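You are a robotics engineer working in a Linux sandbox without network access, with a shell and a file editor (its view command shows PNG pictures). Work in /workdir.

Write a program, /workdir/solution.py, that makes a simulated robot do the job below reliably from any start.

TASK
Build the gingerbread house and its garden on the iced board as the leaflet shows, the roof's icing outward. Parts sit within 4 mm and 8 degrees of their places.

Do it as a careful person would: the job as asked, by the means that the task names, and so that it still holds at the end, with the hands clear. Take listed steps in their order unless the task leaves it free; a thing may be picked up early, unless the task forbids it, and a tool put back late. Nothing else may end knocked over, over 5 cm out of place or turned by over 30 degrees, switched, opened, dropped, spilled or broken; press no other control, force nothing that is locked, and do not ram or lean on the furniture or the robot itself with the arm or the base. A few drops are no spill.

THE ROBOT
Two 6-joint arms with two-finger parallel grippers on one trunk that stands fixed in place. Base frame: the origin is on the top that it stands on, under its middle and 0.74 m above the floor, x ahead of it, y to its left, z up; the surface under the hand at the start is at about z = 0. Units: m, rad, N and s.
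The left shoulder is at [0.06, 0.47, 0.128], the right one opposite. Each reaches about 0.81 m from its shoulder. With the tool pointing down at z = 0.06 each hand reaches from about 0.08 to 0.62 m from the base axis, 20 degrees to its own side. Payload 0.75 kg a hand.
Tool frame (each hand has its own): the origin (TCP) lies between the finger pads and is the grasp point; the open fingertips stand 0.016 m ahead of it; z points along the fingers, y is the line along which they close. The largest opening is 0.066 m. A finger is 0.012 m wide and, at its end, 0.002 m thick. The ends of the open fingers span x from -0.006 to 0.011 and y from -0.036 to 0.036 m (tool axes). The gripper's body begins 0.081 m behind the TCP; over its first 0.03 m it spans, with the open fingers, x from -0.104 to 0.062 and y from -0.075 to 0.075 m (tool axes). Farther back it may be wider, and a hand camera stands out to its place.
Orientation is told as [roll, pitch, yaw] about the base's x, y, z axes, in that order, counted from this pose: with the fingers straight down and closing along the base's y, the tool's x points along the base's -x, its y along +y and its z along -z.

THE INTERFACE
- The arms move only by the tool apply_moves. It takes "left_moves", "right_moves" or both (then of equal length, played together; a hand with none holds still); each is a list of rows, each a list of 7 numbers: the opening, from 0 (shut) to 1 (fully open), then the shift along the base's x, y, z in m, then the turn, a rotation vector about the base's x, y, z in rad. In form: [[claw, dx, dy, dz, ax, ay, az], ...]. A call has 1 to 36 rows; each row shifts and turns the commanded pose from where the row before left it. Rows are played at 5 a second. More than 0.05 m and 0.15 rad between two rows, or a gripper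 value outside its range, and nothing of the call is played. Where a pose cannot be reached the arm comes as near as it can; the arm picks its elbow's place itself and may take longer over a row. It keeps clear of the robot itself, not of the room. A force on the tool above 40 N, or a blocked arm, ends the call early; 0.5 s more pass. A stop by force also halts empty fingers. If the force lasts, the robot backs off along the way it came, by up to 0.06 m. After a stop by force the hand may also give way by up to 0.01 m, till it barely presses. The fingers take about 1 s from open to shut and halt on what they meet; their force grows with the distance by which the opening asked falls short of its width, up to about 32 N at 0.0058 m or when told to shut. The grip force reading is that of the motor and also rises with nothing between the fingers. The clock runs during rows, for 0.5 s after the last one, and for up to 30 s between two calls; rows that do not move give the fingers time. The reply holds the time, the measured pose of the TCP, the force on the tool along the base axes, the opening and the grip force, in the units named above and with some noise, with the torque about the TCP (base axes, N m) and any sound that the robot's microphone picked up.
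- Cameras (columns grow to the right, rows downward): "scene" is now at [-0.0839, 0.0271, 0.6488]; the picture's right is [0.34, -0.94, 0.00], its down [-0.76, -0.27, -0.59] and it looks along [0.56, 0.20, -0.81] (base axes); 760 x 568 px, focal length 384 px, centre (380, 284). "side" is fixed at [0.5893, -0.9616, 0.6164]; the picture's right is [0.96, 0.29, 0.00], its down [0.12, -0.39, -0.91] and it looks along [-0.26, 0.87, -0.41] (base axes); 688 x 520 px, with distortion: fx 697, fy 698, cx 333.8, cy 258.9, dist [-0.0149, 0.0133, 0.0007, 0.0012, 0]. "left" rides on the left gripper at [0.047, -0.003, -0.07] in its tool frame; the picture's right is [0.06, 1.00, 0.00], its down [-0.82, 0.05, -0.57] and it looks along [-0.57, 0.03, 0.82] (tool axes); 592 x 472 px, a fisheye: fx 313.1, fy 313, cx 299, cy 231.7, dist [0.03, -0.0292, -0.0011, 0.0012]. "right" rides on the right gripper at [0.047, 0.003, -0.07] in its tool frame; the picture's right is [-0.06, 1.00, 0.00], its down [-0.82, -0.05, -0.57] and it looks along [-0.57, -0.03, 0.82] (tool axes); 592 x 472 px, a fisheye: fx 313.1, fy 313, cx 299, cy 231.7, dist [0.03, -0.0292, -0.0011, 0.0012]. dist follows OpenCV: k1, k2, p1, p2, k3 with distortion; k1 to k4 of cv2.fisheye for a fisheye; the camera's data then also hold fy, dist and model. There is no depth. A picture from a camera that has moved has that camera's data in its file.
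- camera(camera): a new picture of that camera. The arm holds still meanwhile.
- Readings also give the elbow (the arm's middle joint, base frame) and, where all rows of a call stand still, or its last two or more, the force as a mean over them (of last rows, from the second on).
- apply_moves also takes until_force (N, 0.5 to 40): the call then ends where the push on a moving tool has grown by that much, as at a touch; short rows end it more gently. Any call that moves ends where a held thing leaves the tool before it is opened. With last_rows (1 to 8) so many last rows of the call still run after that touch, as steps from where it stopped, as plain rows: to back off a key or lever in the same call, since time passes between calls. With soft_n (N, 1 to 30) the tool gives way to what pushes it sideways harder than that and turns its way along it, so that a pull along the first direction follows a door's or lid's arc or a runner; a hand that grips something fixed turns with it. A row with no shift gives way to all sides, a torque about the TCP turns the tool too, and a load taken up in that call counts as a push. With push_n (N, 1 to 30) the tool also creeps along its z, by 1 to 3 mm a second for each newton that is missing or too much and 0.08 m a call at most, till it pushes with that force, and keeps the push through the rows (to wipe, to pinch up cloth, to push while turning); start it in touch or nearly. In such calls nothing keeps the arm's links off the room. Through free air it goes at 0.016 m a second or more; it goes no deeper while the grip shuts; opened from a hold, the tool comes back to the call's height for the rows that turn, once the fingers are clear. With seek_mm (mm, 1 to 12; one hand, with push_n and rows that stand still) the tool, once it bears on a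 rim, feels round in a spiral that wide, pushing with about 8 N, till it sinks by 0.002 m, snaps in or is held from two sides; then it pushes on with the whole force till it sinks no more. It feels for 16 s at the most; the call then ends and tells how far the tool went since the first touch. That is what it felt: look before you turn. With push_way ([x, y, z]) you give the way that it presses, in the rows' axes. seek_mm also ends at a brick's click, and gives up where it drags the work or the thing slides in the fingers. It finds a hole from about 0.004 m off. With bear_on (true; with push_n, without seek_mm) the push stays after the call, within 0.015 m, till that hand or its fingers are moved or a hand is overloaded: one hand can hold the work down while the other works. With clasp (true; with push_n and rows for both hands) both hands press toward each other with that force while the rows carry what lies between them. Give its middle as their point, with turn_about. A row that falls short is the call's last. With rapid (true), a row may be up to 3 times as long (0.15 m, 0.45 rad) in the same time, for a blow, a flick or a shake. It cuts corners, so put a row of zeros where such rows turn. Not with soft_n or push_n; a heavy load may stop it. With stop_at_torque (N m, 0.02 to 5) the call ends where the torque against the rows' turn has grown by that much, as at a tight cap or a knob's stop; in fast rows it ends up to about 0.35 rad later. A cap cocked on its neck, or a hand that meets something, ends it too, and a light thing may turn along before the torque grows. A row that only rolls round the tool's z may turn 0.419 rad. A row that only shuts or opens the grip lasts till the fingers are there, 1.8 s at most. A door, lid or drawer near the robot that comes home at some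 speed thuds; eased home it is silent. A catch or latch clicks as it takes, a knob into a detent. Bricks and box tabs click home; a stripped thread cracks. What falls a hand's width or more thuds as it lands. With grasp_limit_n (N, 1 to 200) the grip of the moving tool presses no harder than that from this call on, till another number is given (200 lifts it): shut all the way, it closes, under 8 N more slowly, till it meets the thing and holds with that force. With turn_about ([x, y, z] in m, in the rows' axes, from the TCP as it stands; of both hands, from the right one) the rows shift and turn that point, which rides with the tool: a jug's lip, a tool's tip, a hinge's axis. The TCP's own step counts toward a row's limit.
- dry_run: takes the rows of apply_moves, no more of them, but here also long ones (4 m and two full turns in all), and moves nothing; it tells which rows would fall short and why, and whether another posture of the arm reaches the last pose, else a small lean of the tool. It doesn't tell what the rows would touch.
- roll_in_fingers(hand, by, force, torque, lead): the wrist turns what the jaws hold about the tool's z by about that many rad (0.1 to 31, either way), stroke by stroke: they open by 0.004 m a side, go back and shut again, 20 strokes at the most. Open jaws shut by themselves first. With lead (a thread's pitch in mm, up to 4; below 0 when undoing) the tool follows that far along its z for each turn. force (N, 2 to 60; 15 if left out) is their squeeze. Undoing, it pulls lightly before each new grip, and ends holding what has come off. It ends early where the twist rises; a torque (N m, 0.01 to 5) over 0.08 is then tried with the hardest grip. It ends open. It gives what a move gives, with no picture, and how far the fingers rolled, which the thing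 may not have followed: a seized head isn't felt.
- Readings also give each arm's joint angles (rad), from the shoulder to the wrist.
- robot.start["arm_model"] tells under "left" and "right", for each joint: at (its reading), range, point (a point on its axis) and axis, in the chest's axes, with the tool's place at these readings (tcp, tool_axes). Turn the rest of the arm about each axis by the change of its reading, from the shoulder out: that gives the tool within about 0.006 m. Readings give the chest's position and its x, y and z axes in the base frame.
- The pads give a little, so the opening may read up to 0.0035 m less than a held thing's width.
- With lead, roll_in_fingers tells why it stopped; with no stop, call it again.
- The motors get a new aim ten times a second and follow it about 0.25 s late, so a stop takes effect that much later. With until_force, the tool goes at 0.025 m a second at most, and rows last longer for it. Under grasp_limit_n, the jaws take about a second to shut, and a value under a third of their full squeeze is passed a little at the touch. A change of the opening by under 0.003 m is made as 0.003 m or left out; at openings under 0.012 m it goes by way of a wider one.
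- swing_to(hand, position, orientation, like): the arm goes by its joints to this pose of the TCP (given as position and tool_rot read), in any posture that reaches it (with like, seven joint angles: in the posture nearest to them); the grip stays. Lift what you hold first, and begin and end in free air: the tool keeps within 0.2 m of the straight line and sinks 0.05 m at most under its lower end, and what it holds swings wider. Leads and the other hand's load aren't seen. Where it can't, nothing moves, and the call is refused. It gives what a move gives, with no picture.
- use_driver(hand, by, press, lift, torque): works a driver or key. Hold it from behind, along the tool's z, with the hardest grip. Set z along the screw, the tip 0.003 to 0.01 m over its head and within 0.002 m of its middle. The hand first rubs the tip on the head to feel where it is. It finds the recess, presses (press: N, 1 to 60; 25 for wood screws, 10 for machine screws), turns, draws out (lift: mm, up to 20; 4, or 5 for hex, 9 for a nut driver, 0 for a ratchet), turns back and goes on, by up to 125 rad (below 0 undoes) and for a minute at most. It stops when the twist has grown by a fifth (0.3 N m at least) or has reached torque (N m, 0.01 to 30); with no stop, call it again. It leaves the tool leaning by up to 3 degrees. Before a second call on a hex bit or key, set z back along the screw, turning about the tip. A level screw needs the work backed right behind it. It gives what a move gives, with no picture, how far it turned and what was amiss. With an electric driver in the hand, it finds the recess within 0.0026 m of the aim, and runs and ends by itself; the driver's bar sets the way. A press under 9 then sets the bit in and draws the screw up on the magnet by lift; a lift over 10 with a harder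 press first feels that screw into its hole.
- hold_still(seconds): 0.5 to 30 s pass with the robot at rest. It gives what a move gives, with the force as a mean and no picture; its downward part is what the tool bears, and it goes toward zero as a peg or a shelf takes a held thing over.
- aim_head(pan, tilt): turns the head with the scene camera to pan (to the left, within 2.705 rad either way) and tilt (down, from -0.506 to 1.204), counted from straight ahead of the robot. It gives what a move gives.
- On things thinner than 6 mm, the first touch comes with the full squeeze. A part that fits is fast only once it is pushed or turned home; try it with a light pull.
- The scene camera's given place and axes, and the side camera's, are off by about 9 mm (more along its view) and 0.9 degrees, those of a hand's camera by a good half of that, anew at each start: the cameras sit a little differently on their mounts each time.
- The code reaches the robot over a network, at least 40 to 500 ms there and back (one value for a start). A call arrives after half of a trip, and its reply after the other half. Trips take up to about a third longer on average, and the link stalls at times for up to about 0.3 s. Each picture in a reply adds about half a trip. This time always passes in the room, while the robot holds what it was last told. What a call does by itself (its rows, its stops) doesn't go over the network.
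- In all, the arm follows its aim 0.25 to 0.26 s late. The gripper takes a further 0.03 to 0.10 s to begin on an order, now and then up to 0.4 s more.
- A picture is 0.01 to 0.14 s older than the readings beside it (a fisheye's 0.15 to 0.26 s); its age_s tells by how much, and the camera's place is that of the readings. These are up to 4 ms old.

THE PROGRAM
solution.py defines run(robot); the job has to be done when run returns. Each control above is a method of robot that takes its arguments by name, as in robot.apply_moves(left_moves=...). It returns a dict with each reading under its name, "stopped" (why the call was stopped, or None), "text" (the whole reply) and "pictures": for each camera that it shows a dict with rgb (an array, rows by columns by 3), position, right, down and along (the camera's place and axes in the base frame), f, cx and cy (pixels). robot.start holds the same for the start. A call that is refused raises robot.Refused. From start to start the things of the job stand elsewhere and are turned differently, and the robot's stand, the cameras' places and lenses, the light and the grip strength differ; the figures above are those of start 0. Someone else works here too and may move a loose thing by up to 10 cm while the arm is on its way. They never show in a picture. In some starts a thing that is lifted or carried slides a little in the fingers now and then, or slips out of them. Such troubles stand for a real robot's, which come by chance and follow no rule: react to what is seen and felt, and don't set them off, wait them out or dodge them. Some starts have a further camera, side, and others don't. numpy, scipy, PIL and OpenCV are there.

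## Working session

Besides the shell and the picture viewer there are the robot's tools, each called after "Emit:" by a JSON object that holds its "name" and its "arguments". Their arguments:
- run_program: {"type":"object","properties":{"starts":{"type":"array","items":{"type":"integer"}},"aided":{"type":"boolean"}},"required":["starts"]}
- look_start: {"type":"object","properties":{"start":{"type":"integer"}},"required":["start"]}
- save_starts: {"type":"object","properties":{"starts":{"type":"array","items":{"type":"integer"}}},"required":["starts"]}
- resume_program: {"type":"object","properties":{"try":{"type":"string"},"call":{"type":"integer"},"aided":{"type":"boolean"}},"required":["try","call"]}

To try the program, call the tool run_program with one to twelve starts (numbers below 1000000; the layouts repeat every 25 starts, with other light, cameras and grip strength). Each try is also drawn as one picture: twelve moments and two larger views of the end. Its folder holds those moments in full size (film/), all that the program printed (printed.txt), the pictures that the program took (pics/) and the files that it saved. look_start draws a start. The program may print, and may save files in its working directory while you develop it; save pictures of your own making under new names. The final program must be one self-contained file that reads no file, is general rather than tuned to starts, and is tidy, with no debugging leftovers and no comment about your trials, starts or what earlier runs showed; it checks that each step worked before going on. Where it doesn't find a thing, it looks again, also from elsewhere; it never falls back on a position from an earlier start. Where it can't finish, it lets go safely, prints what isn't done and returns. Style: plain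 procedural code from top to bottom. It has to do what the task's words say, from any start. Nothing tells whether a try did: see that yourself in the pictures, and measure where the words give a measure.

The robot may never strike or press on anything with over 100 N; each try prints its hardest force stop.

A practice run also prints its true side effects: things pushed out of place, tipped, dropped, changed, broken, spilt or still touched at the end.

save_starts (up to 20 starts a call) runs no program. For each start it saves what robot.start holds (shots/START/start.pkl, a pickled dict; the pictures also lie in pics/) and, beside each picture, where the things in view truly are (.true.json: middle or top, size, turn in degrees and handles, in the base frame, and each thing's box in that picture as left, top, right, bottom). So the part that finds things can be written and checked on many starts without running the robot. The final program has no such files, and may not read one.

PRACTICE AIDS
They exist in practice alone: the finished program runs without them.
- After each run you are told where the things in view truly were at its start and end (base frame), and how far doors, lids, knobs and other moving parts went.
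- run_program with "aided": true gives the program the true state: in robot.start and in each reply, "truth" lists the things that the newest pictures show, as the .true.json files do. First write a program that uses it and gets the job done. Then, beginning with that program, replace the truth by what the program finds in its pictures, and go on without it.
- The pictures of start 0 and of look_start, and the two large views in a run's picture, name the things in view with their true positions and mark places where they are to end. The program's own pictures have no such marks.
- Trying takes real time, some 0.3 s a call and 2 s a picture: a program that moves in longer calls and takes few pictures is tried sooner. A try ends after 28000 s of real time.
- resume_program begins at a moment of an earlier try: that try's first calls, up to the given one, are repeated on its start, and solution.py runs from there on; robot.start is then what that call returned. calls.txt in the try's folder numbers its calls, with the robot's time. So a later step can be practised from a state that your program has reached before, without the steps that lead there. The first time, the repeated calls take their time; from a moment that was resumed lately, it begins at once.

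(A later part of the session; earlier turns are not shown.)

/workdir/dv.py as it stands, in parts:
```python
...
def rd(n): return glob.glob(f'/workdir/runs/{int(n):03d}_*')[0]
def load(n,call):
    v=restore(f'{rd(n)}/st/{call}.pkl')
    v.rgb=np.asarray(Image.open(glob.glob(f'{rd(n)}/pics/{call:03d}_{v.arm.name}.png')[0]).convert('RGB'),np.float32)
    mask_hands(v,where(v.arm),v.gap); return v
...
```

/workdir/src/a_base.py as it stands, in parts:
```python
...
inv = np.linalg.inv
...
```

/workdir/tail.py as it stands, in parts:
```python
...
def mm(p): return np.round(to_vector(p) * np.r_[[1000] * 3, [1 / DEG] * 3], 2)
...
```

```bash
cd /workdir; cat src/e_motion.py src/f_look.py src/z_main.py
```

```text
# ---------------------------------------------------------------- keeping clear

MARGIN = 0.02                                       # room to keep on a way through free air
WIDEST = 0.066
BACK_WALL = 0.68
STAND = np.vstack([tube((0, 0, 0), (0, 0, 0.75), 0.055)]
                  + [tube((*place[:2], 0), (*place[:2], top), radius) for place in SHOULDER.values()
                     for top, radius in ((0.025, 0.11), (0.17, 0.07))])
OTHER_JOBS = box_surface((150, 600), (-600, -290), (0, 90), 15)


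def reach(arm, tool, near=None):
    """The joint angles that bring a hand to a pose, or None."""
    q = inverse(arm.name, tool @ inv(arm.local), near)
    return None if q is None or ((q - arm.offsets < JOINT_LOW) | (q - arm.offsets > JOINT_HIGH)).any() else q


def arm_surface(arm, q, gap):
    elbow, wrist, tool = links(arm.name, q)
    return np.vstack([apply(tool, hand_surface(round(gap / MM))[0]), tube(SHOULDER[arm.name], elbow[:3, 3], 0.06),
                      tube(apply(elbow, (0, 0, -0.04)), apply(elbow, (0, 0, FOREARM + 0.03)), 0.042)])


def scenery(but=(), more=()):
    """A search tree over the surfaces of everything that a hand must keep clear of."""
    surfaces = [apply(where(thing), thing.shape.surface) for thing in solids(but)]
    return cKDTree(np.vstack([STAND, OTHER_JOBS, *surfaces, *more]), leafsize=32, balanced_tree=False)


def scenery_for(arm, but=()):
    return scenery([load_of(arm), *but], [arm_surface(arm.other, arm.other.q, arm.other.gap)])


def gap_to_link(points, a, b):
    run = (b - a)[:, None]
    along = np.clip(((points - a[:, None]) * run).sum(-1) / (run * run).sum(-1), 0, 1)
    return norm(points - a[:, None] - along[..., None] * run, axis=-1)


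def room_at(points, tree, farthest):
    """How far points are from the scenery, the table and the room's walls."""
    return np.min([tree.query(points, distance_upper_bound=farthest)[0], points[..., 2] - world.floor,
                   world.side_wall - points[..., 1], BACK_WALL - points[..., 0]], 0)


def room(arm, path, gap, tree, load=None):
    """For each posture, how far the arm stays from all else; load is (shape, pose in the hand)."""
    local, needs = hand_surface(round(gap / MM))
    if load:
        held = apply(load[1], load[0].surface[::1 + len(load[0].surface) // 300])
        local, needs = np.vstack([local, held]), np.r_[needs, np.zeros(len(held))]
    elbows, wrists, tools = np.array([links(arm.name, q) for q in path]).transpose(1, 0, 2, 3)
    points = local @ tools[:, :3, :3].transpose(0, 2, 1) + tools[:, None, :3, 3]
    elbows, wrists = elbows[:, :3, 3], wrists[:, :3, 3]
    far = points[:, norm(local + WRIST_TO_TCP * UP, axis=1) > 0.1][:, ::3]
    own = np.minimum(gap_to_link(far, elbows, wrists) - 0.02, gap_to_link(far, elbows, 0 * elbows + SHOULDER[arm.name]) - 0.06)
    forearm = wrists[:, None] + np.linspace(0, 1, 12)[:, None] * (elbows - wrists)[:, None]
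    heel = SHOULDER[arm.name][1] + 0.3 * np.sin(np.array(path)[:, 1]) * np.sin(np.array(path)[:, 0])
    return np.min([own.min(1), (room_at(points, tree, 0.04) - needs).min(1), room_at(forearm, tree, 0.08).min(1) - 0.045,
                   world.side_wall - heel - 0.03], 0).clip(max=0.03)


def between(arm, a, b, step):
    """Postures from a to b, with no part of the hand going farther than step from one to the next."""
    lever = max(0.25, norm(forward(arm.name, a)[:3, 3] - SHOULDER[arm.name]))
    length = norm((b - a) * (lever, lever, 0.4, 0.2, 0.25, 0.15))
    return list(np.linspace(a, b, 2 + int(length / step))[1:])


def route(arm, goal, gap):
    """The corners of a way through free air to a posture, or None."""
    tree, part = scenery_for(arm), load_of(arm)
    load, ends = part and (part.shape, part.local), np.array([arm.q, goal])
    tight = room(arm, ends, gap, tree, load) - 0.002

    def is_free(a, b):
        path = np.array(between(arm, a, b, 0.015))
        needed = np.minimum((tight + 0.03 * norm(path[:, None] - ends, axis=2)).min(1), MARGIN)
        return all((room(arm, path[k::4], gap, tree, load) >= needed[k::4]).all() for k in range(min(4, len(path))))

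    if is_free(*ends):
        return [goal]
    branches = [[[arm.q]], [[goal]]]
    for k in range(240):
        side = k % 2
        branch = branches[side][0 if k < 6 else RANDOM.integers(len(branches[side]))]
        if k < 6:
            corner = reach(arm, shift(z=0.05 * (1 + k // 2)) @ forward(arm.name, branch[-1]), branch[-1])
        else:
            toward = RANDOM.uniform(0, 0.6, 6) * (ends[1 - side] - branch[-1]) * RANDOM.integers(2)
            corner = branch[-1] + toward + RANDOM.normal((0, -0.25, 0, 0, 0.1, 0), 0.2) * RANDOM.uniform(0.2, 1.2)
            corner = np.clip(corner, JOINT_LOW + arm.offsets, JOINT_HIGH + arm.offsets)
        if corner is None or not is_free(branch[-1], corner):
            continue
        branches[side].append(branch + [corner])
        for facing in branches[1 - side][:-4:-1]:
            if is_free(corner, facing[-1]):
                way = branch + [corner] + facing[::-1]
                return (way[::-1] if side else way)[1:]
    return None


# ---------------------------------------------------------------- moving the arms
# Friction keeps each joint short of its command by a play, on whichever side it came from, and its weight adds
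# a sag.  Commands are led by both; the sag is learnt from the readings after each free move.

PLAY = np.array([3.5, 12, 8.5, 4, 4, 4]) / 1000


def command(arm, aims, openings):
    """Play joint commands and gaps as rows, and take in the readings."""
    rows = []
    for aim, opening in zip(aims, openings):
        before, after = forward(arm.name, arm.aim), forward(arm.name, aim)
        step = np.r_[after[:3, 3] - before[:3, 3], to_vector(after @ inv(before))[3:]]
        count = 1 + int(max(norm(step[:3]) / 0.049, norm(step[3:]) / 0.149))
        rows += [[float(np.clip(opening / WIDEST, 0, 1)), *map(float, step / count)]] * count
        arm.aim, arm.opening = aim, opening
    for first in range(0, len(rows), 36):
        reply = world.robot.apply_moves(**{arm.name + "_moves": rows[first:first + 36]})
        for each in world.arms:
            note_joints(each, joint_reading(reply, each.name))
            each.gap = reply[each.name + "_finger_gap"]
        if reply["stopped"]:
            arm.aim = arm.reading + arm.sag
            raise Trouble(f"the {arm.name} arm was stopped: {reply['stopped']}")


def follow(arm, path, openings=None, rest=1, touching=False):
    """Move along postures, one to a row."""
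    openings = list(np.broadcast_to(arm.opening if openings is None else openings, len(path)))
    lead, last, aims = arm.aim - arm.reading, arm.q, []
    sides = np.zeros(6)
    for q in path:
        moves = abs(q - last) > 0.0006
        sides, last = np.where(moves, np.sign(q - last), sides), np.where(moves, q, last)
        wanted = arm.sag + sides * PLAY
        lead = np.where(sides == 0, lead, wanted)
        if not aims:
            aims.append(arm.reading + lead)
        aims.append(last - arm.offsets + lead)
    start = arm.reading
    command(arm, aims + aims[-1:] * rest, openings[:1] + openings + openings[-1:] * rest)
    lead = arm.aim - arm.reading
    if abs(lead).max() > 0.12:
        arm.aim = arm.reading + arm.sag
    elif not touching:
        arm.sag = np.where((sides != 0) & (abs(arm.reading - start) > 0.0005), lead - sides * PLAY,
                           np.clip(arm.sag, lead - PLAY, lead + PLAY))


def line(arm, start, tool, step):
    """Postures along the straight line from a posture to a tool pose, or None."""
    begin = forward(arm.name, start) @ arm.local
    move, path = to_vector(inv(begin) @ tool), [start]
    for part in np.linspace(0, 1, 2 + int(max(norm(move[:3]), 0.25 * norm(move[3:])) / step))[1:]:
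        path.append(reach(arm, begin @ from_vector(part * move), path[-1]))
        if path[-1] is None:
            return None
    return path[1:]


def glide(arm, tool, step=0.01, **options):
    """Move the hand straight to a pose."""
    path = line(arm, arm.q, tool, step)
    if path is None:
        raise Trouble(f"the {arm.name} hand can't get there in a straight line")
    follow(arm, path, **options)


def set_gap(arm, gap, rows=3):
    command(arm, [arm.aim] * rows, [gap] * rows)


def travel(arm, goal, gap=None):
    """Go to a posture through free air, with the other arm out of the way."""
    gap = arm.opening if gap is None else gap
    widest = max(gap, arm.gap)
    other = cKDTree(arm_surface(arm.other, arm.other.q, arm.other.gap))
    crowded = other.query(arm_surface(arm, goal, widest))[0].min() < 0.04
    corners = None if crowded and not load_of(arm.other) else route(arm, goal, widest)
    if corners is None and goal is not arm.home and norm(arm.other.q - arm.other.home) > 0.1:
        travel(arm.other, arm.other.home)
        corners = route(arm, goal, widest)
    if corners is None:
        raise Trouble(f"there is no free way for the {arm.name} arm")
    path = []
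    for a, b in zip([arm.q] + corners, corners):
        path += between(arm, a, b, 0.03 if load_of(arm) else 0.04) + [b]
    follow(arm, path, gap)


# ---------------------------------------------------------------- looking around

def viewpoints(arm, point, distances, steepest=0.25):
    """Postures with room around them from which the camera looks at a point, between its fingers."""
    tree, found = scenery_for(arm), []
    for _ in range(2500):
        way = unit(RANDOM.standard_normal(3))
        way[2] = -abs(way[2])
        if way[2] > -steepest:
            continue
        eye = from_axes(RANDOM.standard_normal(3), way, point - way * RANDOM.uniform(*distances))
        q = reach(arm, eye @ turn("x", -18 * DEG) @ inv(arm.camera.local))
        if q is not None and abs(q[3]) < 1.4 and room(arm, [q], WIDEST, tree)[0] > 0.028:
            found.append(q)
            if len(found) == 40:
                break
    return found


def view_worth(arm, q, things, leeway):
    """How much a picture from a posture would tell about the first of these things, and about the others."""
    view, tool = Record(**vars(arm.lens)), forward(arm.name, q)
    view.pose = tool @ arm.camera.local
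    mask_hands(view, tool, WIDEST)
    worth = 0
    for thing, weight in zip(things, (1, 0.4)):
        edges, own = figure(thing)
        pose = where(thing)
        slope = contour(view, edges, pose, in_the_way(thing) + [(a, pose @ b, c, d) for a, b, c, d in own]).slope
        worth += weight * np.linalg.slogdet(np.eye(6) + slope.T @ slope @ leeway * 600 / (60 + len(slope)))[1]
        leeway = NUDGE
    return worth


def look_down(point):
    """A picture of a spot on the table from high above, by the nearer free hand that can take one."""
    for arm in sorted(world.arms, key=lambda arm: norm(SHOULDER[arm.name][:2] - point[:2])):
        options = [] if load_of(arm) else viewpoints(arm, np.r_[point[:2], 0], (0.33, 0.42), 0.85)
        if options:
            travel(arm, min(options, key=lambda q: norm(q - arm.q) + 4 * (forward(arm.name, q) @ arm.camera.local)[2, 2]), WIDEST)
            return photograph(arm)
    return None


def spots_around(point):
    return [np.add(point[:2], step) for step in ((0, 0), (0, 0), (0, 0.12), (0, -0.12), (0.1, 0), (-0.1, 0))]


def find_fixture(thing, near):
    """Find the board, the rack or the tray, looking from one place after another."""
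    for spot in spots_around(near):
        view = look_down(spot)
        if view:
            sight_fingers(view)
            if discover(view, thing, spot, 0.15, np.arange(120) * 3 * DEG, 120):
                return view
    raise Trouble(f"the {thing.name} can't be found")


def sight_fixtures(view):
    for thing in (world.board, world.rack, world.tray):
        if is_found(thing):
            sight(view, thing, NUDGE, count=100, share=0.6)


def calibrate(views):
    """Learn the errors of the joints and the cameras' mounts from pictures taken in very different postures."""
    for arm, things in zip(world.arms, ((world.board, world.rack), (world.tray, world.board))):
        taken = [arm.q]
        for k in range(6):
            options = viewpoints(arm, where(things[k % 2])[:3, 3], (0.28, 0.42), 0.55)
            if options:
                taken.append(max(options, key=lambda q: min(norm((q - done) * (2, 2, 2, 1, 1, 0.4)) for done in taken)))
                travel(arm, taken[-1], (WIDEST, 0.04, WIDEST)[k % 3])
                views.append(photograph(arm))
                sight_fingers(views[-1])
                sight_fixtures(views[-1])
        travel(arm, arm.home, WIDEST)
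    world.covariance = world.first_covariance.copy()
    for view in views:
        recall(view)
        sight_fingers(view)
        sight_fixtures(view)


def recall(view):
    """Bring the arms' model to where they stood for a view."""
    for arm, reading in zip(world.arms, view.readings):
        note_joints(arm, reading)
    view.pose = where(view.arm.camera)
    mask_hands(view, where(view.arm), view.gap)


def survey():
    """Find everything, with the hands kept high until the arms' errors are known."""
    for arm in world.arms[::-1]:
        travel(arm, arm.home, WIDEST)
    views = [find_fixture(thing, near) for thing, near in
             ((world.board, (0.27, 0.18)), (world.rack, (0.33, 0.46)), (world.tray, (0.3, -0.12)))]
    calibrate(views)
    for arm in world.arms:
        set_gap(arm, WIDEST, 1)
    world.floor = 0.0
    world.side_wall = 0.6
    return views


# ---------------------------------------------------------------- the job

def add_arm(hand):
    start = world.robot.start
    lens, reading = make_view(start["pictures"][hand]), joint_reading(start, hand)
    mount = inv(tool_reading(start, hand)) @ lens.pose
    joints = add_thing(hand + " joints", covariance=np.diag((np.array([1, 1, 1.5, 2.5, 2.5, 3]) * DEG) ** 2))
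    home = inverse(hand, shift(0.3, 0.3 * np.sign(SHOULDER[hand][1]), 0.27) @ DOWN)
    arm = add_thing(hand, None, joints, np.eye(4), FLEX, reading=reading, offsets=np.zeros(6), aim=reading,
                    sag=np.zeros(6), gap=start[hand + "_finger_gap"], opening=WIDEST, mount=mount, lens=lens, home=home)
    arm.camera, lens.arm = add_thing(hand + " camera", None, arm, mount, spread((3, 3, 6), 0.4)), arm
    pose_arm(arm)
    return arm


def add_part(name, shape, on, local, goal, entry=0.008):
    """A part with its place in the rack or the tray, its goal on the board, and how deep it goes in there."""
    world.parts.append(add_thing(name, shape, on, local, IN_SLOT, goal=goal, entry=entry))


IN_SLOT = spread((0.7, 0.4, 0.2), (1, 0.1, 0.3))


def set_up(robot):
    vars(world).clear()
    vars(world).update(robot=robot, things=[], parts=[], covariance=np.zeros((0, 0)), floor=0.17, side_wall=0.595)
    left, right = world.arms = [add_arm(hand) for hand in HANDS]
    left.other, right.other = right, left
    world.board, world.rack, world.tray = add_thing("board", BOARD), add_thing("rack", RACK), add_thing("tray", TRAY)
    rack, tray, across = world.rack, world.tray, turn("z", np.pi / 2)
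    stand = [shift(0, -0.1 + 0.04 * k, 0.008) for k in range(6)]
    for k, side in enumerate((-1, 1)):
        add_part("side wall", WALL, rack, stand[k], shift(0.043 * side, 0.032, 0.008) @ across)
    add_part("door gable", DOOR_GABLE, rack, stand[4], shift(0, -0.011, 0.016), 0.072)
    add_part("window gable", WINDOW_GABLE, rack, stand[5], shift(0, 0.075, 0.016), 0.072)
    for k, side in enumerate((-1, 1)):
        add_part("roof panel", ROOF, rack, stand[2 + k], shift(0, 0.032, 0.016) @ turn("z", side * np.pi / 2)
                 @ shift(0, -0.061, 0.0668) @ turn("x", -np.pi / 4) @ shift(y=-0.003))
    add_part("candy stick", STICK, tray, shift(-0.06, -0.095, 0.03) @ turn("y", np.pi / 2),
             shift(0, 0.092, 0.15) @ turn("x", np.pi / 2))
    for side in (-1, 1):
        add_part("lower tree half", LOWER_TREE, tray, shift(0.042 * side, 0, 0.0125), shift(0.107 * side, 0.02, 0.008))
    for side in (-1, 1):
        add_part("pointed tree half", POINTED_TREE, tray, shift(0.042 * side, 0.045, 0.0125),
                 shift(0.107 * side, 0.02, 0.016) @ across, 0.05)
    add_part("gingerbread man", MAN, tray, shift(-0.044, -0.045, 0.0125), shift(-0.058, -0.075, 0.008))
    add_part("fence", FENCE, tray, shift(0.036, -0.045, 0.0125), shift(0.058, -0.075, 0.008))
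    for colour, side in (("yellow", 1), ("red", -1)):
        add_part(colour + " lollipop", LOLLIPOPS[colour], None, None, shift(0.122 * side, -0.072, 0.008))
    world.first_covariance = world.covariance.copy()


def run(robot):
    set_up(robot)
    survey()
```

```bash
cd /workdir; cat tail.py dv.py build.py exp2.py plotj.py
```

```text
# ================================================================ DEV TAIL
import pickle, time, sys, os, traceback, io
np.set_printoptions(precision=2, suppress=True, linewidth=200)
DEV = Record(calls=0, pic=0, truth=None, log=None, t0=time.time(), moves=[])
def mm(p): return np.round(to_vector(p) * np.r_[[1000] * 3, [1 / DEG] * 3], 2)
def say(*a):
    if DEV.log is None: DEV.log = open('log.txt', 'w')
    print(f'[{DEV.calls}]', *a, file=DEV.log, flush=True)
SHAPES = {k: v for k, v in list(globals().items()) if isinstance(v, Record) and hasattr(v, 'edges')}
SHAPES.update(LOLLIPOPS)
class _P(pickle.Pickler):
    def persistent_id(s, o):
        if isinstance(o, Record):
            for k, v in SHAPES.items():
                if v is o: return k
        if isinstance(o, _Robot): return 'robot'
        if isinstance(o, np.ndarray) and o.ndim >= 2 and o.shape[:2] == (472, 592): return 'img%d' % o.ndim
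    def reducer_override(s, o):
        if o is Record: return eval, ('Record',)
        return NotImplemented
class _U(pickle.Unpickler):
    def persistent_load(s, k): return None if k == 'robot' else np.zeros((472, 592, 3), np.float32) if k == 'img3' else np.zeros((472, 592), np.uint8) if k == 'img2' else SHAPES[k]
    def find_class(s, m, n):
        return (lambda _: Record) if n == 'eval' else super().find_class(m, n)
def dump(path, extra=None):
    os.makedirs(os.path.dirname(path), exist_ok=True)
    with open(path, 'wb') as f: _P(f, 4).dump((vars(world), extra))
def restore(path):
    d, extra = _U(open(path, 'rb')).load(); vars(world).clear(); vars(world).update(d); return extra
class _Robot:
    def __init__(s, r): s.r = r; s.start = r.start; s.Refused = r.Refused
    def __getattr__(s, n):
        f = getattr(s.r, n)
        def g(**k):
            DEV.calls += 1
            r = f(**k)
            if n == 'apply_moves':
                DEV.reply = r
                h = 'left' if 'left_moves' in k else 'right'
                DEV.moves.append((DEV.calls, h, len(k[h + '_moves']), r['time'], world.arms[h == 'right'].aim.copy(), joint_reading(r, h), r[h + '_ft_force'], r[h + '_finger_gap']))
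                extra = [l for l in r['text'].split('\n') if any(w in l.lower() for w in ('sound', 'hear', 'short', 'could not', 'thud', 'crack'))]
                if r['stopped'] or extra: say('REPLY', r['stopped'], extra)
            if r.get('truth'): DEV.truth = r['truth']
            return r
        return g
def wrap(name):
    def deco(f):
        if name not in globals(): return
        g = globals()[name]
        globals()[name] = lambda *a, **k: f(g, *a, **k)
    return deco
@wrap('photograph')
def _(g, arm):
    v = g(arm); v.call = DEV.calls; dump(f'st/{DEV.calls}.pkl', v); return v
@wrap('sight')
def _(g, view, thing, *a, **k):
    DEV.fits = []; before = inv(view.pose) @ where(thing); DEV.sur = -1
    ok = g(view, thing, *a, **k)
    say(f'  sight {view.call}{view.arm.name[0]} {thing.name}', 'ok' if ok else 'NO', ' '.join(f'{r.count}/{r.share:.2f}' for r in DEV.fits), *((f's{DEV.sur:.0f}', mm(inv(before) @ inv(view.pose) @ where(thing))) if ok else ()))
    return ok
@wrap('surprise')
def _(g, *a):
    DEV.sur = g(*a); return DEV.sur
@wrap('fit')
def _(g, *a, **k):
    r = g(*a, **k); getattr(DEV, 'fits', []).append(r); return r
@wrap('sight_fingers')
def _(g, view):
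    DEV.fits = []; g(view); say(f'  fingers {view.call}{view.arm.name[0]}', ' '.join(f'{r.count}/{r.share:.2f}' for r in DEV.fits), mm(inv(view.arm.mount) @ view.arm.camera.local))
@wrap('discover')
def _(g, view, thing, *a):
    DEV.fits = []; ok = g(view, thing, *a); say(f'  discover {view.call}{view.arm.name[0]} {thing.name}', ok, ' '.join(f'{r.count}/{r.share:.2f}' for r in DEV.fits), mm(where(thing)) if ok else ''); return ok
@wrap('travel')
def _(g, arm, goal, *a):
    t = time.process_time(); g(arm, goal, *a); say(f'travel {arm.name}', mm(where(arm))[:3], 'err', mm(inv(forward(arm.name, goal)) @ arm.on.local), f'cpu {time.process_time() - t:.1f}')
@wrap('survey')
def _(g):
    r = g()
    for a in world.arms: say(a.name, 'offsets', a.offsets / DEG, 'sd', np.sqrt(np.diag(world.covariance)[a.on.rows]) / DEG)
    for t in solids(world.parts): say(t.name, mm(where(t)))
    say('surveyed', round(time.time() - DEV.t0))
    return r
_run = run
def run(robot):
    try:
        if RESUME:
            restore(RESUME); world.robot = _Robot(robot); DEV.calls = int(os.path.basename(RESUME)[:-4]); (globals().get('experiment') or build)()
        else:
            _run(_Robot(robot))
            if 'experiment' in globals(): experiment()
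    except Exception:
        print(traceback.format_exc()[-900:]); say(traceback.format_exc())
    pickle.dump(DEV.moves, open('moves.pkl', 'wb'))
    print('calls', DEV.calls, 'real', round(time.time() - DEV.t0), 'cpu', round(time.process_time()), 'sim', DEV.reply['time'])
# load src + dev tail offline
import glob,pickle,json,sys,os
import numpy as np
RESUME=None
for _f in sorted(glob.glob('/workdir/src/*.py'))+['/workdir/tail.py']: exec(compile(open(_f).read(),_f,'exec'))
DEV.log=sys.stdout
from PIL import Image
def rd(n): return glob.glob(f'/workdir/runs/{int(n):03d}_*')[0]
def load(n,call):
    v=restore(f'{rd(n)}/st/{call}.pkl')
    v.rgb=np.asarray(Image.open(glob.glob(f'{rd(n)}/pics/{call:03d}_{v.arm.name}.png')[0]).convert('RGB'),np.float32)
    mask_hands(v,where(v.arm),v.gap); return v
def bgr(v,g=0.8): return (255*(np.clip(v.rgb[:,:,::-1],0,255)/255.)**g).astype(np.uint8)
def tile(ims,cols,path='/workdir/v/a.png'):
    h=max(i.shape[0] for i in ims); w=max(i.shape[1] for i in ims)
    ims=[cv2.copyMakeBorder(i,0,h-i.shape[0],0,w-i.shape[1],cv2.BORDER_CONSTANT) for i in ims]
    while len(ims)%cols: ims.append(ims[0]*0)
    cv2.imwrite(path,np.vstack([np.hstack(ims[i:i+cols]) for i in range(0,len(ims),cols)]))
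def draw(v,fits,k=2,crop=None):
    im=bgr(v); im[v.hidden>0]=im[v.hidden>0]//4*3+np.uint8([30,0,0]); im=cv2.resize(im,None,fx=k,fy=k,interpolation=cv2.INTER_CUBIC)
    for f in fits:
        if not hasattr(f,'outline'): continue
        for s,ok in zip(f.outline.spots,f.found): cv2.circle(im,tuple(np.int32((s+.5)*k*4-2)),4,(255,255,0) if ok else (255,0,255),-1,cv2.LINE_AA,2)
    if crop: im=im[int(crop[1]*k):int(crop[3]*k),int(crop[0]*k):int(crop[2]*k)]
    cv2.putText(im,str(v.call),(5,22),0,0.7,(0,255,255),2)
    return im
class Fake:
    def __init__(s,n): s.start=pickle.load(open(f'/workdir/shots/{n}/start.pkl','rb'))
import glob,sys
# build.py [final] [resume=path] [exp=file]
s=''.join(open(f).read() for f in sorted(glob.glob('/workdir/src/*.py')))
opt=dict((a.split('=')+[''])[:2] for a in sys.argv[1:])
if 'final' not in opt:
    s+='\nRESUME = %r\n'%opt.get('resume')+open('/workdir/tail.py').read()+(open(opt['exp']).read() if 'exp' in opt else '')
open('/workdir/solution.py','w').write(s); compile(s,'solution.py','exec'); print(s.count('\n'),'lines')
def survey(): pass
def experiment():
    arm=world.arms[0]; world.floor=0
    T=shift(.3,.15,.2)@turn('z',-1.)@turn('y',.2)@DOWN
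    travel(world.arms[1],world.arms[1].home); travel(arm,reach(arm,T))
    out=[]; z=T[:3,2]; P=forward('left',arm.aim)
    W=lambda a:[1,0,0,0,*map(float,z*a)]
    for name,st,n in (('roll',np.r_[0,0,0,z*.001],14),('side',np.r_[.0002*.8,.0002*.6,0,0,0,0],24),('down',np.r_[0,0,-.0005,0,0,0],20),('hold',np.zeros(6),6)):
        for d in [1]*n+[-1]*(n if name!='down' else 0):
            r=world.robot.apply_moves(left_moves=[[1,*map(float,d*st)],W(.006),W(-.012),W(.006),W(0)])
            R=from_vector(np.r_[0,0,0,d*st[3:]]); P[:3,:3]=R[:3,:3]@P[:3,:3]; P[:3,3]+=d*st[:3]
            out.append((name,P.copy(),tool_reading(r,'left'),joint_reading(r,'left'),r['left_joint angles'],r['left_ft_force'],r['left_wrist_torque'],r['text']))
    pickle.dump(out,open('out.pkl','wb'))
from dv import *
o=pickle.load(open(rd(sys.argv[1])+'/out.pkl','rb'))
q0=o[0][3]; C=np.array([inverse('left',x[1],q0) for x in o]); Q=np.array([x[3] for x in o])
im=np.full((800,1500,3),255,np.uint8)
def plot(y,row,col,c,k):
    pts=np.int32(np.c_[col*750+np.arange(len(y))*6+20,row*133+66-y*k]); cv2.polylines(im,[pts],False,c,1,cv2.LINE_AA)
    for p in pts: cv2.circle(im,tuple(p),1,c,-1)
PC=np.array([to_vector(inv(o[0][1])@x[1]) for x in o]); PR=np.array([to_vector(inv(o[0][2])@x[2]) for x in o])
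for col,(A,B,kk) in enumerate(((C,Q,[10]*6),(PC,PR,[30]*3+[10]*3))):
  for j in range(6):
    m=(B[:,j].max()+B[:,j].min())/2; a=A[:,j]-np.mean(A[:,j]-B[:,j]); k=min(kk[j],120/np.ptp(np.r_[B[:,j],a])/1000)
    plot((a-m)*1000,j,col,(0,0,255),k); plot((B[:,j]-m)*1000,j,col,(0,0,0),k); cv2.putText(im,f'{j} {k:.1f}px/m',(5+750*col,j*133+15),0,.5,(255,0,0))
cv2.imwrite('v/a.png',im)
```

```bash
cd /workdir; sed -n '5,8p' runs/013_*/calls.txt | cut -c1-600; python3 -c "
from dv import *
o=pickle.load(open(rd(13)+'/out.pkl','rb'))
print(o[3][7])
np.set_printoptions(precision=2,suppress=True,linewidth=200)
for x in o[::4]:
    print(x[0], mm(inv(o[0][1])@x[1]), mm(inv(o[0][2])@x[2]), (x[3]-o[0][3])*1000)
"
```

```text
5 14.4 s apply_moves
6 16.3 s apply_moves
7 18.2 s apply_moves
8 20.1 s apply_moves
time: 16.3
left_position: [0.2985, 0.1507, 0.1924]
left_tool_rot: [-0.012, 0.218, -1.012]
left_ft_force: [3.7, -4.8, 3.7]
left_wrist_torque: [0.18, 0.26, 0.0]
left_finger_gap: 0.066
left_grip_force: 0.0
left_joint angles: [0.932, 0.286, 0.0, 1.323, -0.005, 1.751, -0.08]
left_elbow: [0.1449, 0.3559, 0.3989]
right_position: [0.3002, -0.3016, 0.2761]
right_tool_rot: [0.012, 0.002, 0.002]
right_ft_force: [3.5, 2.7, 1.9]
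right_wrist_torque: [-0.12, 0.1, -0.04]
right_finger_gap: 0.066
right_grip_force: 0.1
right_joint angles: [0.604, -0.211, 0.0, 1.642, 0.012, 1.705, 0.602]
right_elbow: [0.056, -0.473, 0.434]
left joints allow a turn about the tool's z of: [2.967, -3.142]
chest position: [0.0001, 0.0003, 0.1281]
chest axes: [[1.0, 0.0, 0.0], [0.0, 1.0, 0.0], [0.0, 0.0, 1.0]]
roll [ 0. -0.  0. -0. -0.  0.] [ 0. -0.  0. -0. -0.  0.] [0. 0. 0. 0. 0. 0.]
roll [ 0.   -0.    0.   -0.   -0.    0.23] [-0.34 -0.48  1.36 -0.07  0.35  0.56] [-1.88  4.47 -1.03  1.26  2.57  8.06]
roll [ 0.   -0.    0.   -0.01 -0.    0.46] [-0.68 -0.56  1.49  0.15  0.29  0.61] [-0.36  5.11 -1.42 -2.31  1.65  9.88]
roll [ 0.   -0.    0.   -0.01 -0.    0.69] [-0.78 -0.91  1.89  0.19  0.3   0.95] [-0.88  5.21 -0.22 -3.1   0.5  15.08]
roll [ 0.   -0.    0.   -0.01 -0.    0.57] [-0.93 -0.52  1.95  0.14  0.3   1.17] [-0.41  5.79 -0.74 -2.1   0.43 19.62]
roll [ 0.   -0.    0.   -0.01 -0.    0.34] [-0.69 -0.88  2.52  0.3   0.3   0.72] [ 0.06  4.58  2.74 -4.8  -1.73 11.79]
roll [ 0.   -0.    0.   -0.   -0.    0.11] [-0.92 -0.96  2.16  0.41  0.3   0.72] [ 0.74  5.74  0.05 -6.68 -0.02 12.11]
side [ 0.02  0.2   0.    0.    0.   -0.06] [-0.95 -0.68  2.56  0.36  0.29  0.44] [ 0.97  5.53  1.67 -5.72 -1.61  7.63]
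side [ 0.08  1.    0.02  0.    0.   -0.06] [-1.12  0.37  2.41  0.33  0.24  0.56] [ 3.16  5.81  0.77 -4.87 -1.99 11.89]
side [ 0.14  1.79  0.03  0.    0.   -0.06] [-1.23  1.21  2.07  0.33  0.29  0.55] [ 4.97  7.35 -2.35 -4.37  0.59 13.73]
side [ 0.21  2.59  0.05  0.    0.   -0.06] [-1.17  2.2   2.18  0.55  0.24  0.61] [ 8.97  6.92 -1.48 -7.4  -0.48 18.08]
side [ 0.27  3.39  0.07  0.    0.   -0.06] [-1.24  2.43  2.36  0.42  0.3   0.67] [ 8.43  7.68 -1.82 -5.17 -0.1  18.91]
side [ 0.33  4.19  0.08  0.    0.   -0.06] [-1.35  3.54  2.33  0.54  0.24  0.67] [11.85  7.85 -2.2  -6.53 -0.7  22.02]
side [ 0.36  4.58  0.09  0.    0.   -0.06] [-1.31  4.9   2.53  0.56  0.3   0.83] [15.02  8.79 -2.75 -6.05  0.02 28.1 ]
side [ 0.3   3.79  0.07  0.    0.   -0.06] [-1.49  4.51  2.28  0.79  0.3   0.83] [15.91  9.76 -4.78 -9.9   1.5  28.27]
side [ 0.24  2.99  0.06  0.    0.   -0.06] [-1.45  4.35  2.6   0.79  0.3   0.83] [15.55  9.36 -3.19 -9.98  0.3  27.91]
side [ 0.17  2.19  0.04  0.    0.   -0.06] [-1.52  3.27  2.8   0.79  0.3   0.83] [ 13.12   9.13  -2.19 -10.53  -0.48  25.44]
side [ 0.11  1.4   0.03  0.    0.   -0.06] [-1.34  3.07  3.15  0.79  0.36  0.83] [ 12.67   8.94  -0.76 -10.52  -0.73  24.99]
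side [ 0.05  0.6   0.01  0.    0.   -0.06] [-1.34  1.27  2.97  1.03  0.42  0.77] [ 10.47   9.47  -1.99 -15.2    1.33  20.98]
down [-0.11 -0.    0.49  0.    0.   -0.06] [-1.46 -0.14  2.75  0.99  0.36  0.94] [  7.     8.95  -2.02 -15.4    0.89  20.52]
down [-0.54 -0.    2.44  0.    0.   -0.06] [-1.38 -0.06  3.79  0.97  0.37  1.05] [  7.03   8.04   2.66 -14.94  -2.86  22.62]
down [-0.97 -0.01  4.39  0.    0.   -0.06] [-2.37 -0.08  6.24  1.04  0.26  1.22] [  7.53   8.84   9.89 -16.35 -12.66  25.94]
down [-1.4  -0.01  6.35  0.    0.   -0.06] [-3.14 -0.24  7.5   1.1   0.09  1.23] [  7.62   8.73  14.32 -17.64 -19.86  25.96]
down [-1.83 -0.02  8.3   0.    0.   -0.06] [-3.32 -0.23 10.02  1.1   0.2   1.23] [  7.58   9.42  21.95 -17.43 -26.18  25.98]
hold [-2.15 -0.02  9.77  0.    0.   -0.06] [-3.34  0.29 11.96  1.29  0.2   1.17] [ 10.2    8.82  29.24 -20.07 -32.56  27.26]
hold [-2.15 -0.02  9.77  0.    0.   -0.06] [-3.28  0.34 12.07  1.19  0.32  1.33] [  9.49   9.93  28.21 -18.34 -30.71  29.68]
hold [-2.15 -0.02  9.77  0.    0.   -0.06] [-3.1   0.28 12.52  1.22  0.32  1.22] [  9.61   9.02  30.9  -18.77 -32.51  27.8 ]
```

```bash
cd /workdir; python3 -c "
import pickle,numpy as np
np.set_printoptions(precision=3,suppress=True,linewidth=200)
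T=pickle.load(open('truth.pkl','rb'))
print(sorted(T)); 
for x in T[15]: print(x)
"; python3 - <<'E'
import json,glob
f=sorted(glob.glob('/workdir/shots/15/pics/*.true.json'))
print(f); d=json.load(open(f[0])); print(str(d)[:900])
E
```

```text
[0, 1, 2, 3, 4, 5, 6, 7, 8, 9, 10, 11, 12, 13, 14, 15, 16, 17, 18, 19, 20, 21, 22, 23, 24]
{'name': 'iced house board', 'centre': [0.338, 0.135, 0.008], 'size': [0.28, 0.21, 0.016], 'yaw': -89.0, 'tilt': 0, 'foot_top_z': [0.0, 0.016], 'box': [77, 32, 316, 207]}
{'name': 'gingerbread side wall', 'centre': [0.221, 0.408, 0.048], 'size': [0.124, 0.006, 0.08], 'yaw': -95.0, 'tilt': 0, 'foot_top_z': [0.008, 0.088], 'box': [373, 43, 488, 85]}
{'name': 'gingerbread roof panel', 'centre': [0.3, 0.402, 0.05], 'size': [0.124, 0.006, 0.084], 'yaw': -95.0, 'tilt': 0, 'foot_top_z': [0.008, 0.092], 'box': [358, 103, 470, 147]}
{'name': 'gingerbread door gable', 'centre': [0.38, 0.395, 0.07], 'size': [0.142, 0.006, 0.123], 'yaw': -95.0, 'tilt': 0, 'foot_top_z': [0.008, 0.131], 'box': [345, 161, 432, 200]}
{'name': 'lower tree half', 'centre': [0.322, -0.082, 0.042], 'size': [0.056, 0.006, 0.058], 'yaw': -93.0, 'tilt': 0, 'foot_top_z': [0.013, 0.071], 'box': [31, 117, 72, 140]}
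{'name': 'pointed tree half', 'centre': [0.367, -0.085, 0.051], 'size': [0.056, 0.006, 0.076], 'yaw': -93.0, 'tilt': 0, 'foot_top_z': [0.013, 0.089], 'box': [35, 147, 77, 174]}
{'name': 'gingerbread side wall', 'centre': [0.26, 0.405, 0.048], 'size': [0.124, 0.006, 0.08], 'yaw': -95.0, 'tilt': 0, 'foot_top_z': [0.008, 0.088], 'box': [365, 75, 479, 116]}
{'name': 'gingerbread roof panel', 'centre': [0.34, 0.399, 0.05], 'size': [0.124, 0.006, 0.084], 'yaw': -95.0, 'tilt': 0, 'foot_top_z': [0.008, 0.092], 'box': [351, 134, 459, 176]}
{'name': 'gingerbread window gable', 'centre': [0.42, 0.392, 0.07], 'size': [0.142, 0.006, 0.123], 'yaw': -95.0, 'tilt': 0, 'foot_top_z': [0.008, 0.131], 'box': [339, 187, 402, 241]}
{'name': 'lower tree half', 'centre': [0.318, -0.166, 0.042], 'size': [0.056, 0.006, 0.058], 'yaw': -93.0, 'tilt': 0, 'foot_top_z': [0.013, 0.071], 'box': [-5, 121, 31, 143]}
{'name': 'pointed tree half', 'centre': [0.363, -0.168, 0.051], 'size': [0.056, 0.006, 0.076], 'yaw': -93.0, 'tilt': 0, 'foot_top_z': [0.013, 0.089], 'box': [-2, 147, 37, 174]}
{'name': 'gingerbread man', 'centre': [0.278, -0.078, 0.047], 'size': [0.049, 0.006, 0.07], 'yaw': -93.0, 'tilt': 0, 'foot_top_z': [0.013, 0.082], 'box': [26, 87, 69, 110]}
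{'name': 'gingerbread fence', 'centre': [0.274, -0.158, 0.034], 'size': [0.065, 0.006, 0.043], 'yaw': -93.0, 'tilt': 0, 'foot_top_z': [0.013, 0.056], 'box': [-6, 87, 38, 116]}
{'name': 'lollipop', 'centre': [0.169, -0.025, 0.009], 'size': [0.022, 0.021, 0.068], 'yaw': 9.0, 'tilt': 86, 'foot_top_z': [-0.007, 0.025], 'box': [63, -4, 112, 34]}
{'name': 'lollipop', 'centre': [0.393, -0.251, 0.009], 'size': [0.022, 0.021, 0.068], 'yaw': -72.0, 'tilt': 86, 'foot_top_z': [-0.007, 0.025], 'box': [-9, 149, 18, 190]}
{'name': 'striped candy stick', 'centre': [0.226, -0.12, 0.03], 'size': [0.12, 0.012, 0.012], 'yaw': -93.0, 'tilt': 0, 'foot_top_z': [0.024, 0.036], 'box': [-2, 39, 69, 91]}
['/workdir/shots/15/pics/000_left.true.json', '/workdir/shots/15/pics/000_right.true.json', '/workdir/shots/15/pics/000_scene.true.json', '/workdir/shots/15/pics/000_side.true.json']
{'time_s': 0.0, 'things': [{'name': 'iced house board', 'centre': [0.338, 0.135, 0.008], 'size': [0.28, 0.21, 0.016], 'yaw': -89.0, 'tilt': 0, 'foot_top_z': [0.0, 0.016], 'box': [77, 32, 316, 207]}, {'name': 'gingerbread side wall', 'centre': [0.221, 0.408, 0.048], 'size': [0.124, 0.006, 0.08], 'yaw': -95.0, 'tilt': 0, 'foot_top_z': [0.008, 0.088], 'box': [373, 43, 488, 85]}, {'name': 'gingerbread roof panel', 'centre': [0.3, 0.402, 0.05], 'size': [0.124, 0.006, 0.084], 'yaw': -95.0, 'tilt': 0, 'foot_top_z': [0.008, 0.092], 'box': [358, 103, 470, 147]}, {'name': 'gingerbread door gable', 'centre': [0.38, 0.395, 0.07], 'size': [0.142, 0.006, 0.123], 'yaw': -95.0, 'tilt': 0, 'foot_top_z': [0.008, 0.131], 'box': [345, 161, 432, 200]}, {'name': 'lower tree half', 'centre': [0.322, -0.082, 0.042], 'size': [0.056, 0.006, 0.058], 'yaw': -93.0, 'tilt': 0, 'foot_top_z': [0.013, 0.071], 'box': [31
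```

```bash
cd /workdir; python3 -c "
import pickle,numpy as np
T=pickle.load(open('truth.pkl','rb'))
from collections import Counter
print(Counter(x['name'] for s in T.values() for x in s))
print([ (n,len(T[n])) for n in T])
for n in (0,1):
  for x in T[n]:
    if 'ginger' not in x['name'] and 'tree' not in x['name']: print(n,{k:v for k,v in x.items() if k!='box'})
"; grep -n -i "leaflet" *.py | head
```

```text
Counter({'gingerbread side wall': 50, 'gingerbread roof panel': 50, 'lower tree half': 50, 'pointed tree half': 50, 'lollipop': 50, 'iced house board': 25, 'gingerbread door gable': 25, 'gingerbread window gable': 25, 'gingerbread man': 25, 'gingerbread fence': 25, 'striped candy stick': 25})
[(0, 16), (1, 16), (2, 16), (3, 16), (4, 16), (5, 16), (6, 16), (7, 16), (8, 16), (9, 16), (10, 16), (11, 16), (12, 16), (13, 16), (14, 16), (15, 16), (16, 16), (17, 16), (18, 16), (19, 16), (20, 16), (21, 16), (22, 16), (23, 16), (24, 16)]
0 {'name': 'iced house board', 'centre': [0.227, 0.148, 0.008], 'size': [0.28, 0.21, 0.016], 'yaw': 93.0, 'tilt': 0, 'foot_top_z': [0.0, 0.016]}
0 {'name': 'lollipop', 'centre': [0.382, 0.071, 0.009], 'size': [0.022, 0.021, 0.068], 'yaw': 118.0, 'tilt': 87, 'foot_top_z': [-0.008, 0.026]}
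0 {'name': 'lollipop', 'centre': [0.494, -0.142, 0.009], 'size': [0.022, 0.021, 0.068], 'yaw': 35.0, 'tilt': 87, 'foot_top_z': [-0.008, 0.026]}
0 {'name': 'striped candy stick', 'centre': [0.246, -0.124, 0.03], 'size': [0.12, 0.012, 0.012], 'yaw': -91.0, 'tilt': 0, 'foot_top_z': [0.024, 0.036]}
1 {'name': 'iced house board', 'centre': [0.327, 0.157, 0.008], 'size': [0.28, 0.21, 0.016], 'yaw': -88.0, 'tilt': 0, 'foot_top_z': [0.0, 0.016]}
1 {'name': 'lollipop', 'centre': [0.452, 0.044, 0.009], 'size': [0.022, 0.021, 0.068], 'yaw': -146.0, 'tilt': 86, 'foot_top_z': [-0.007, 0.025]}
1 {'name': 'lollipop', 'centre': [0.186, -0.248, 0.009], 'size': [0.022, 0.021, 0.068], 'yaw': -173.0, 'tilt': 87, 'foot_top_z': [-0.003, 0.021]}
1 {'name': 'striped candy stick', 'centre': [0.138, -0.134, 0.03], 'size': [0.12, 0.012, 0.012], 'yaw': -87.0, 'tilt': 0, 'foot_top_z': [0.024, 0.036]}
solution.py:339:def leaflet():
solution.py:344:LEAFLET = leaflet()
t1.py:14:        for nm,base,parts,P,c in(('board',BOARD,[],g('board')[0],(.27,.18)),('rack',RACK,rack,g('door')[0]@shift(y=-.06),(.33,.46)),('tray',TRAY,tray,g('stick')[0]@shift(y=.095),(.3,-.12)),('leaf',LEAFLET,[],None,(.52,.2))):
```

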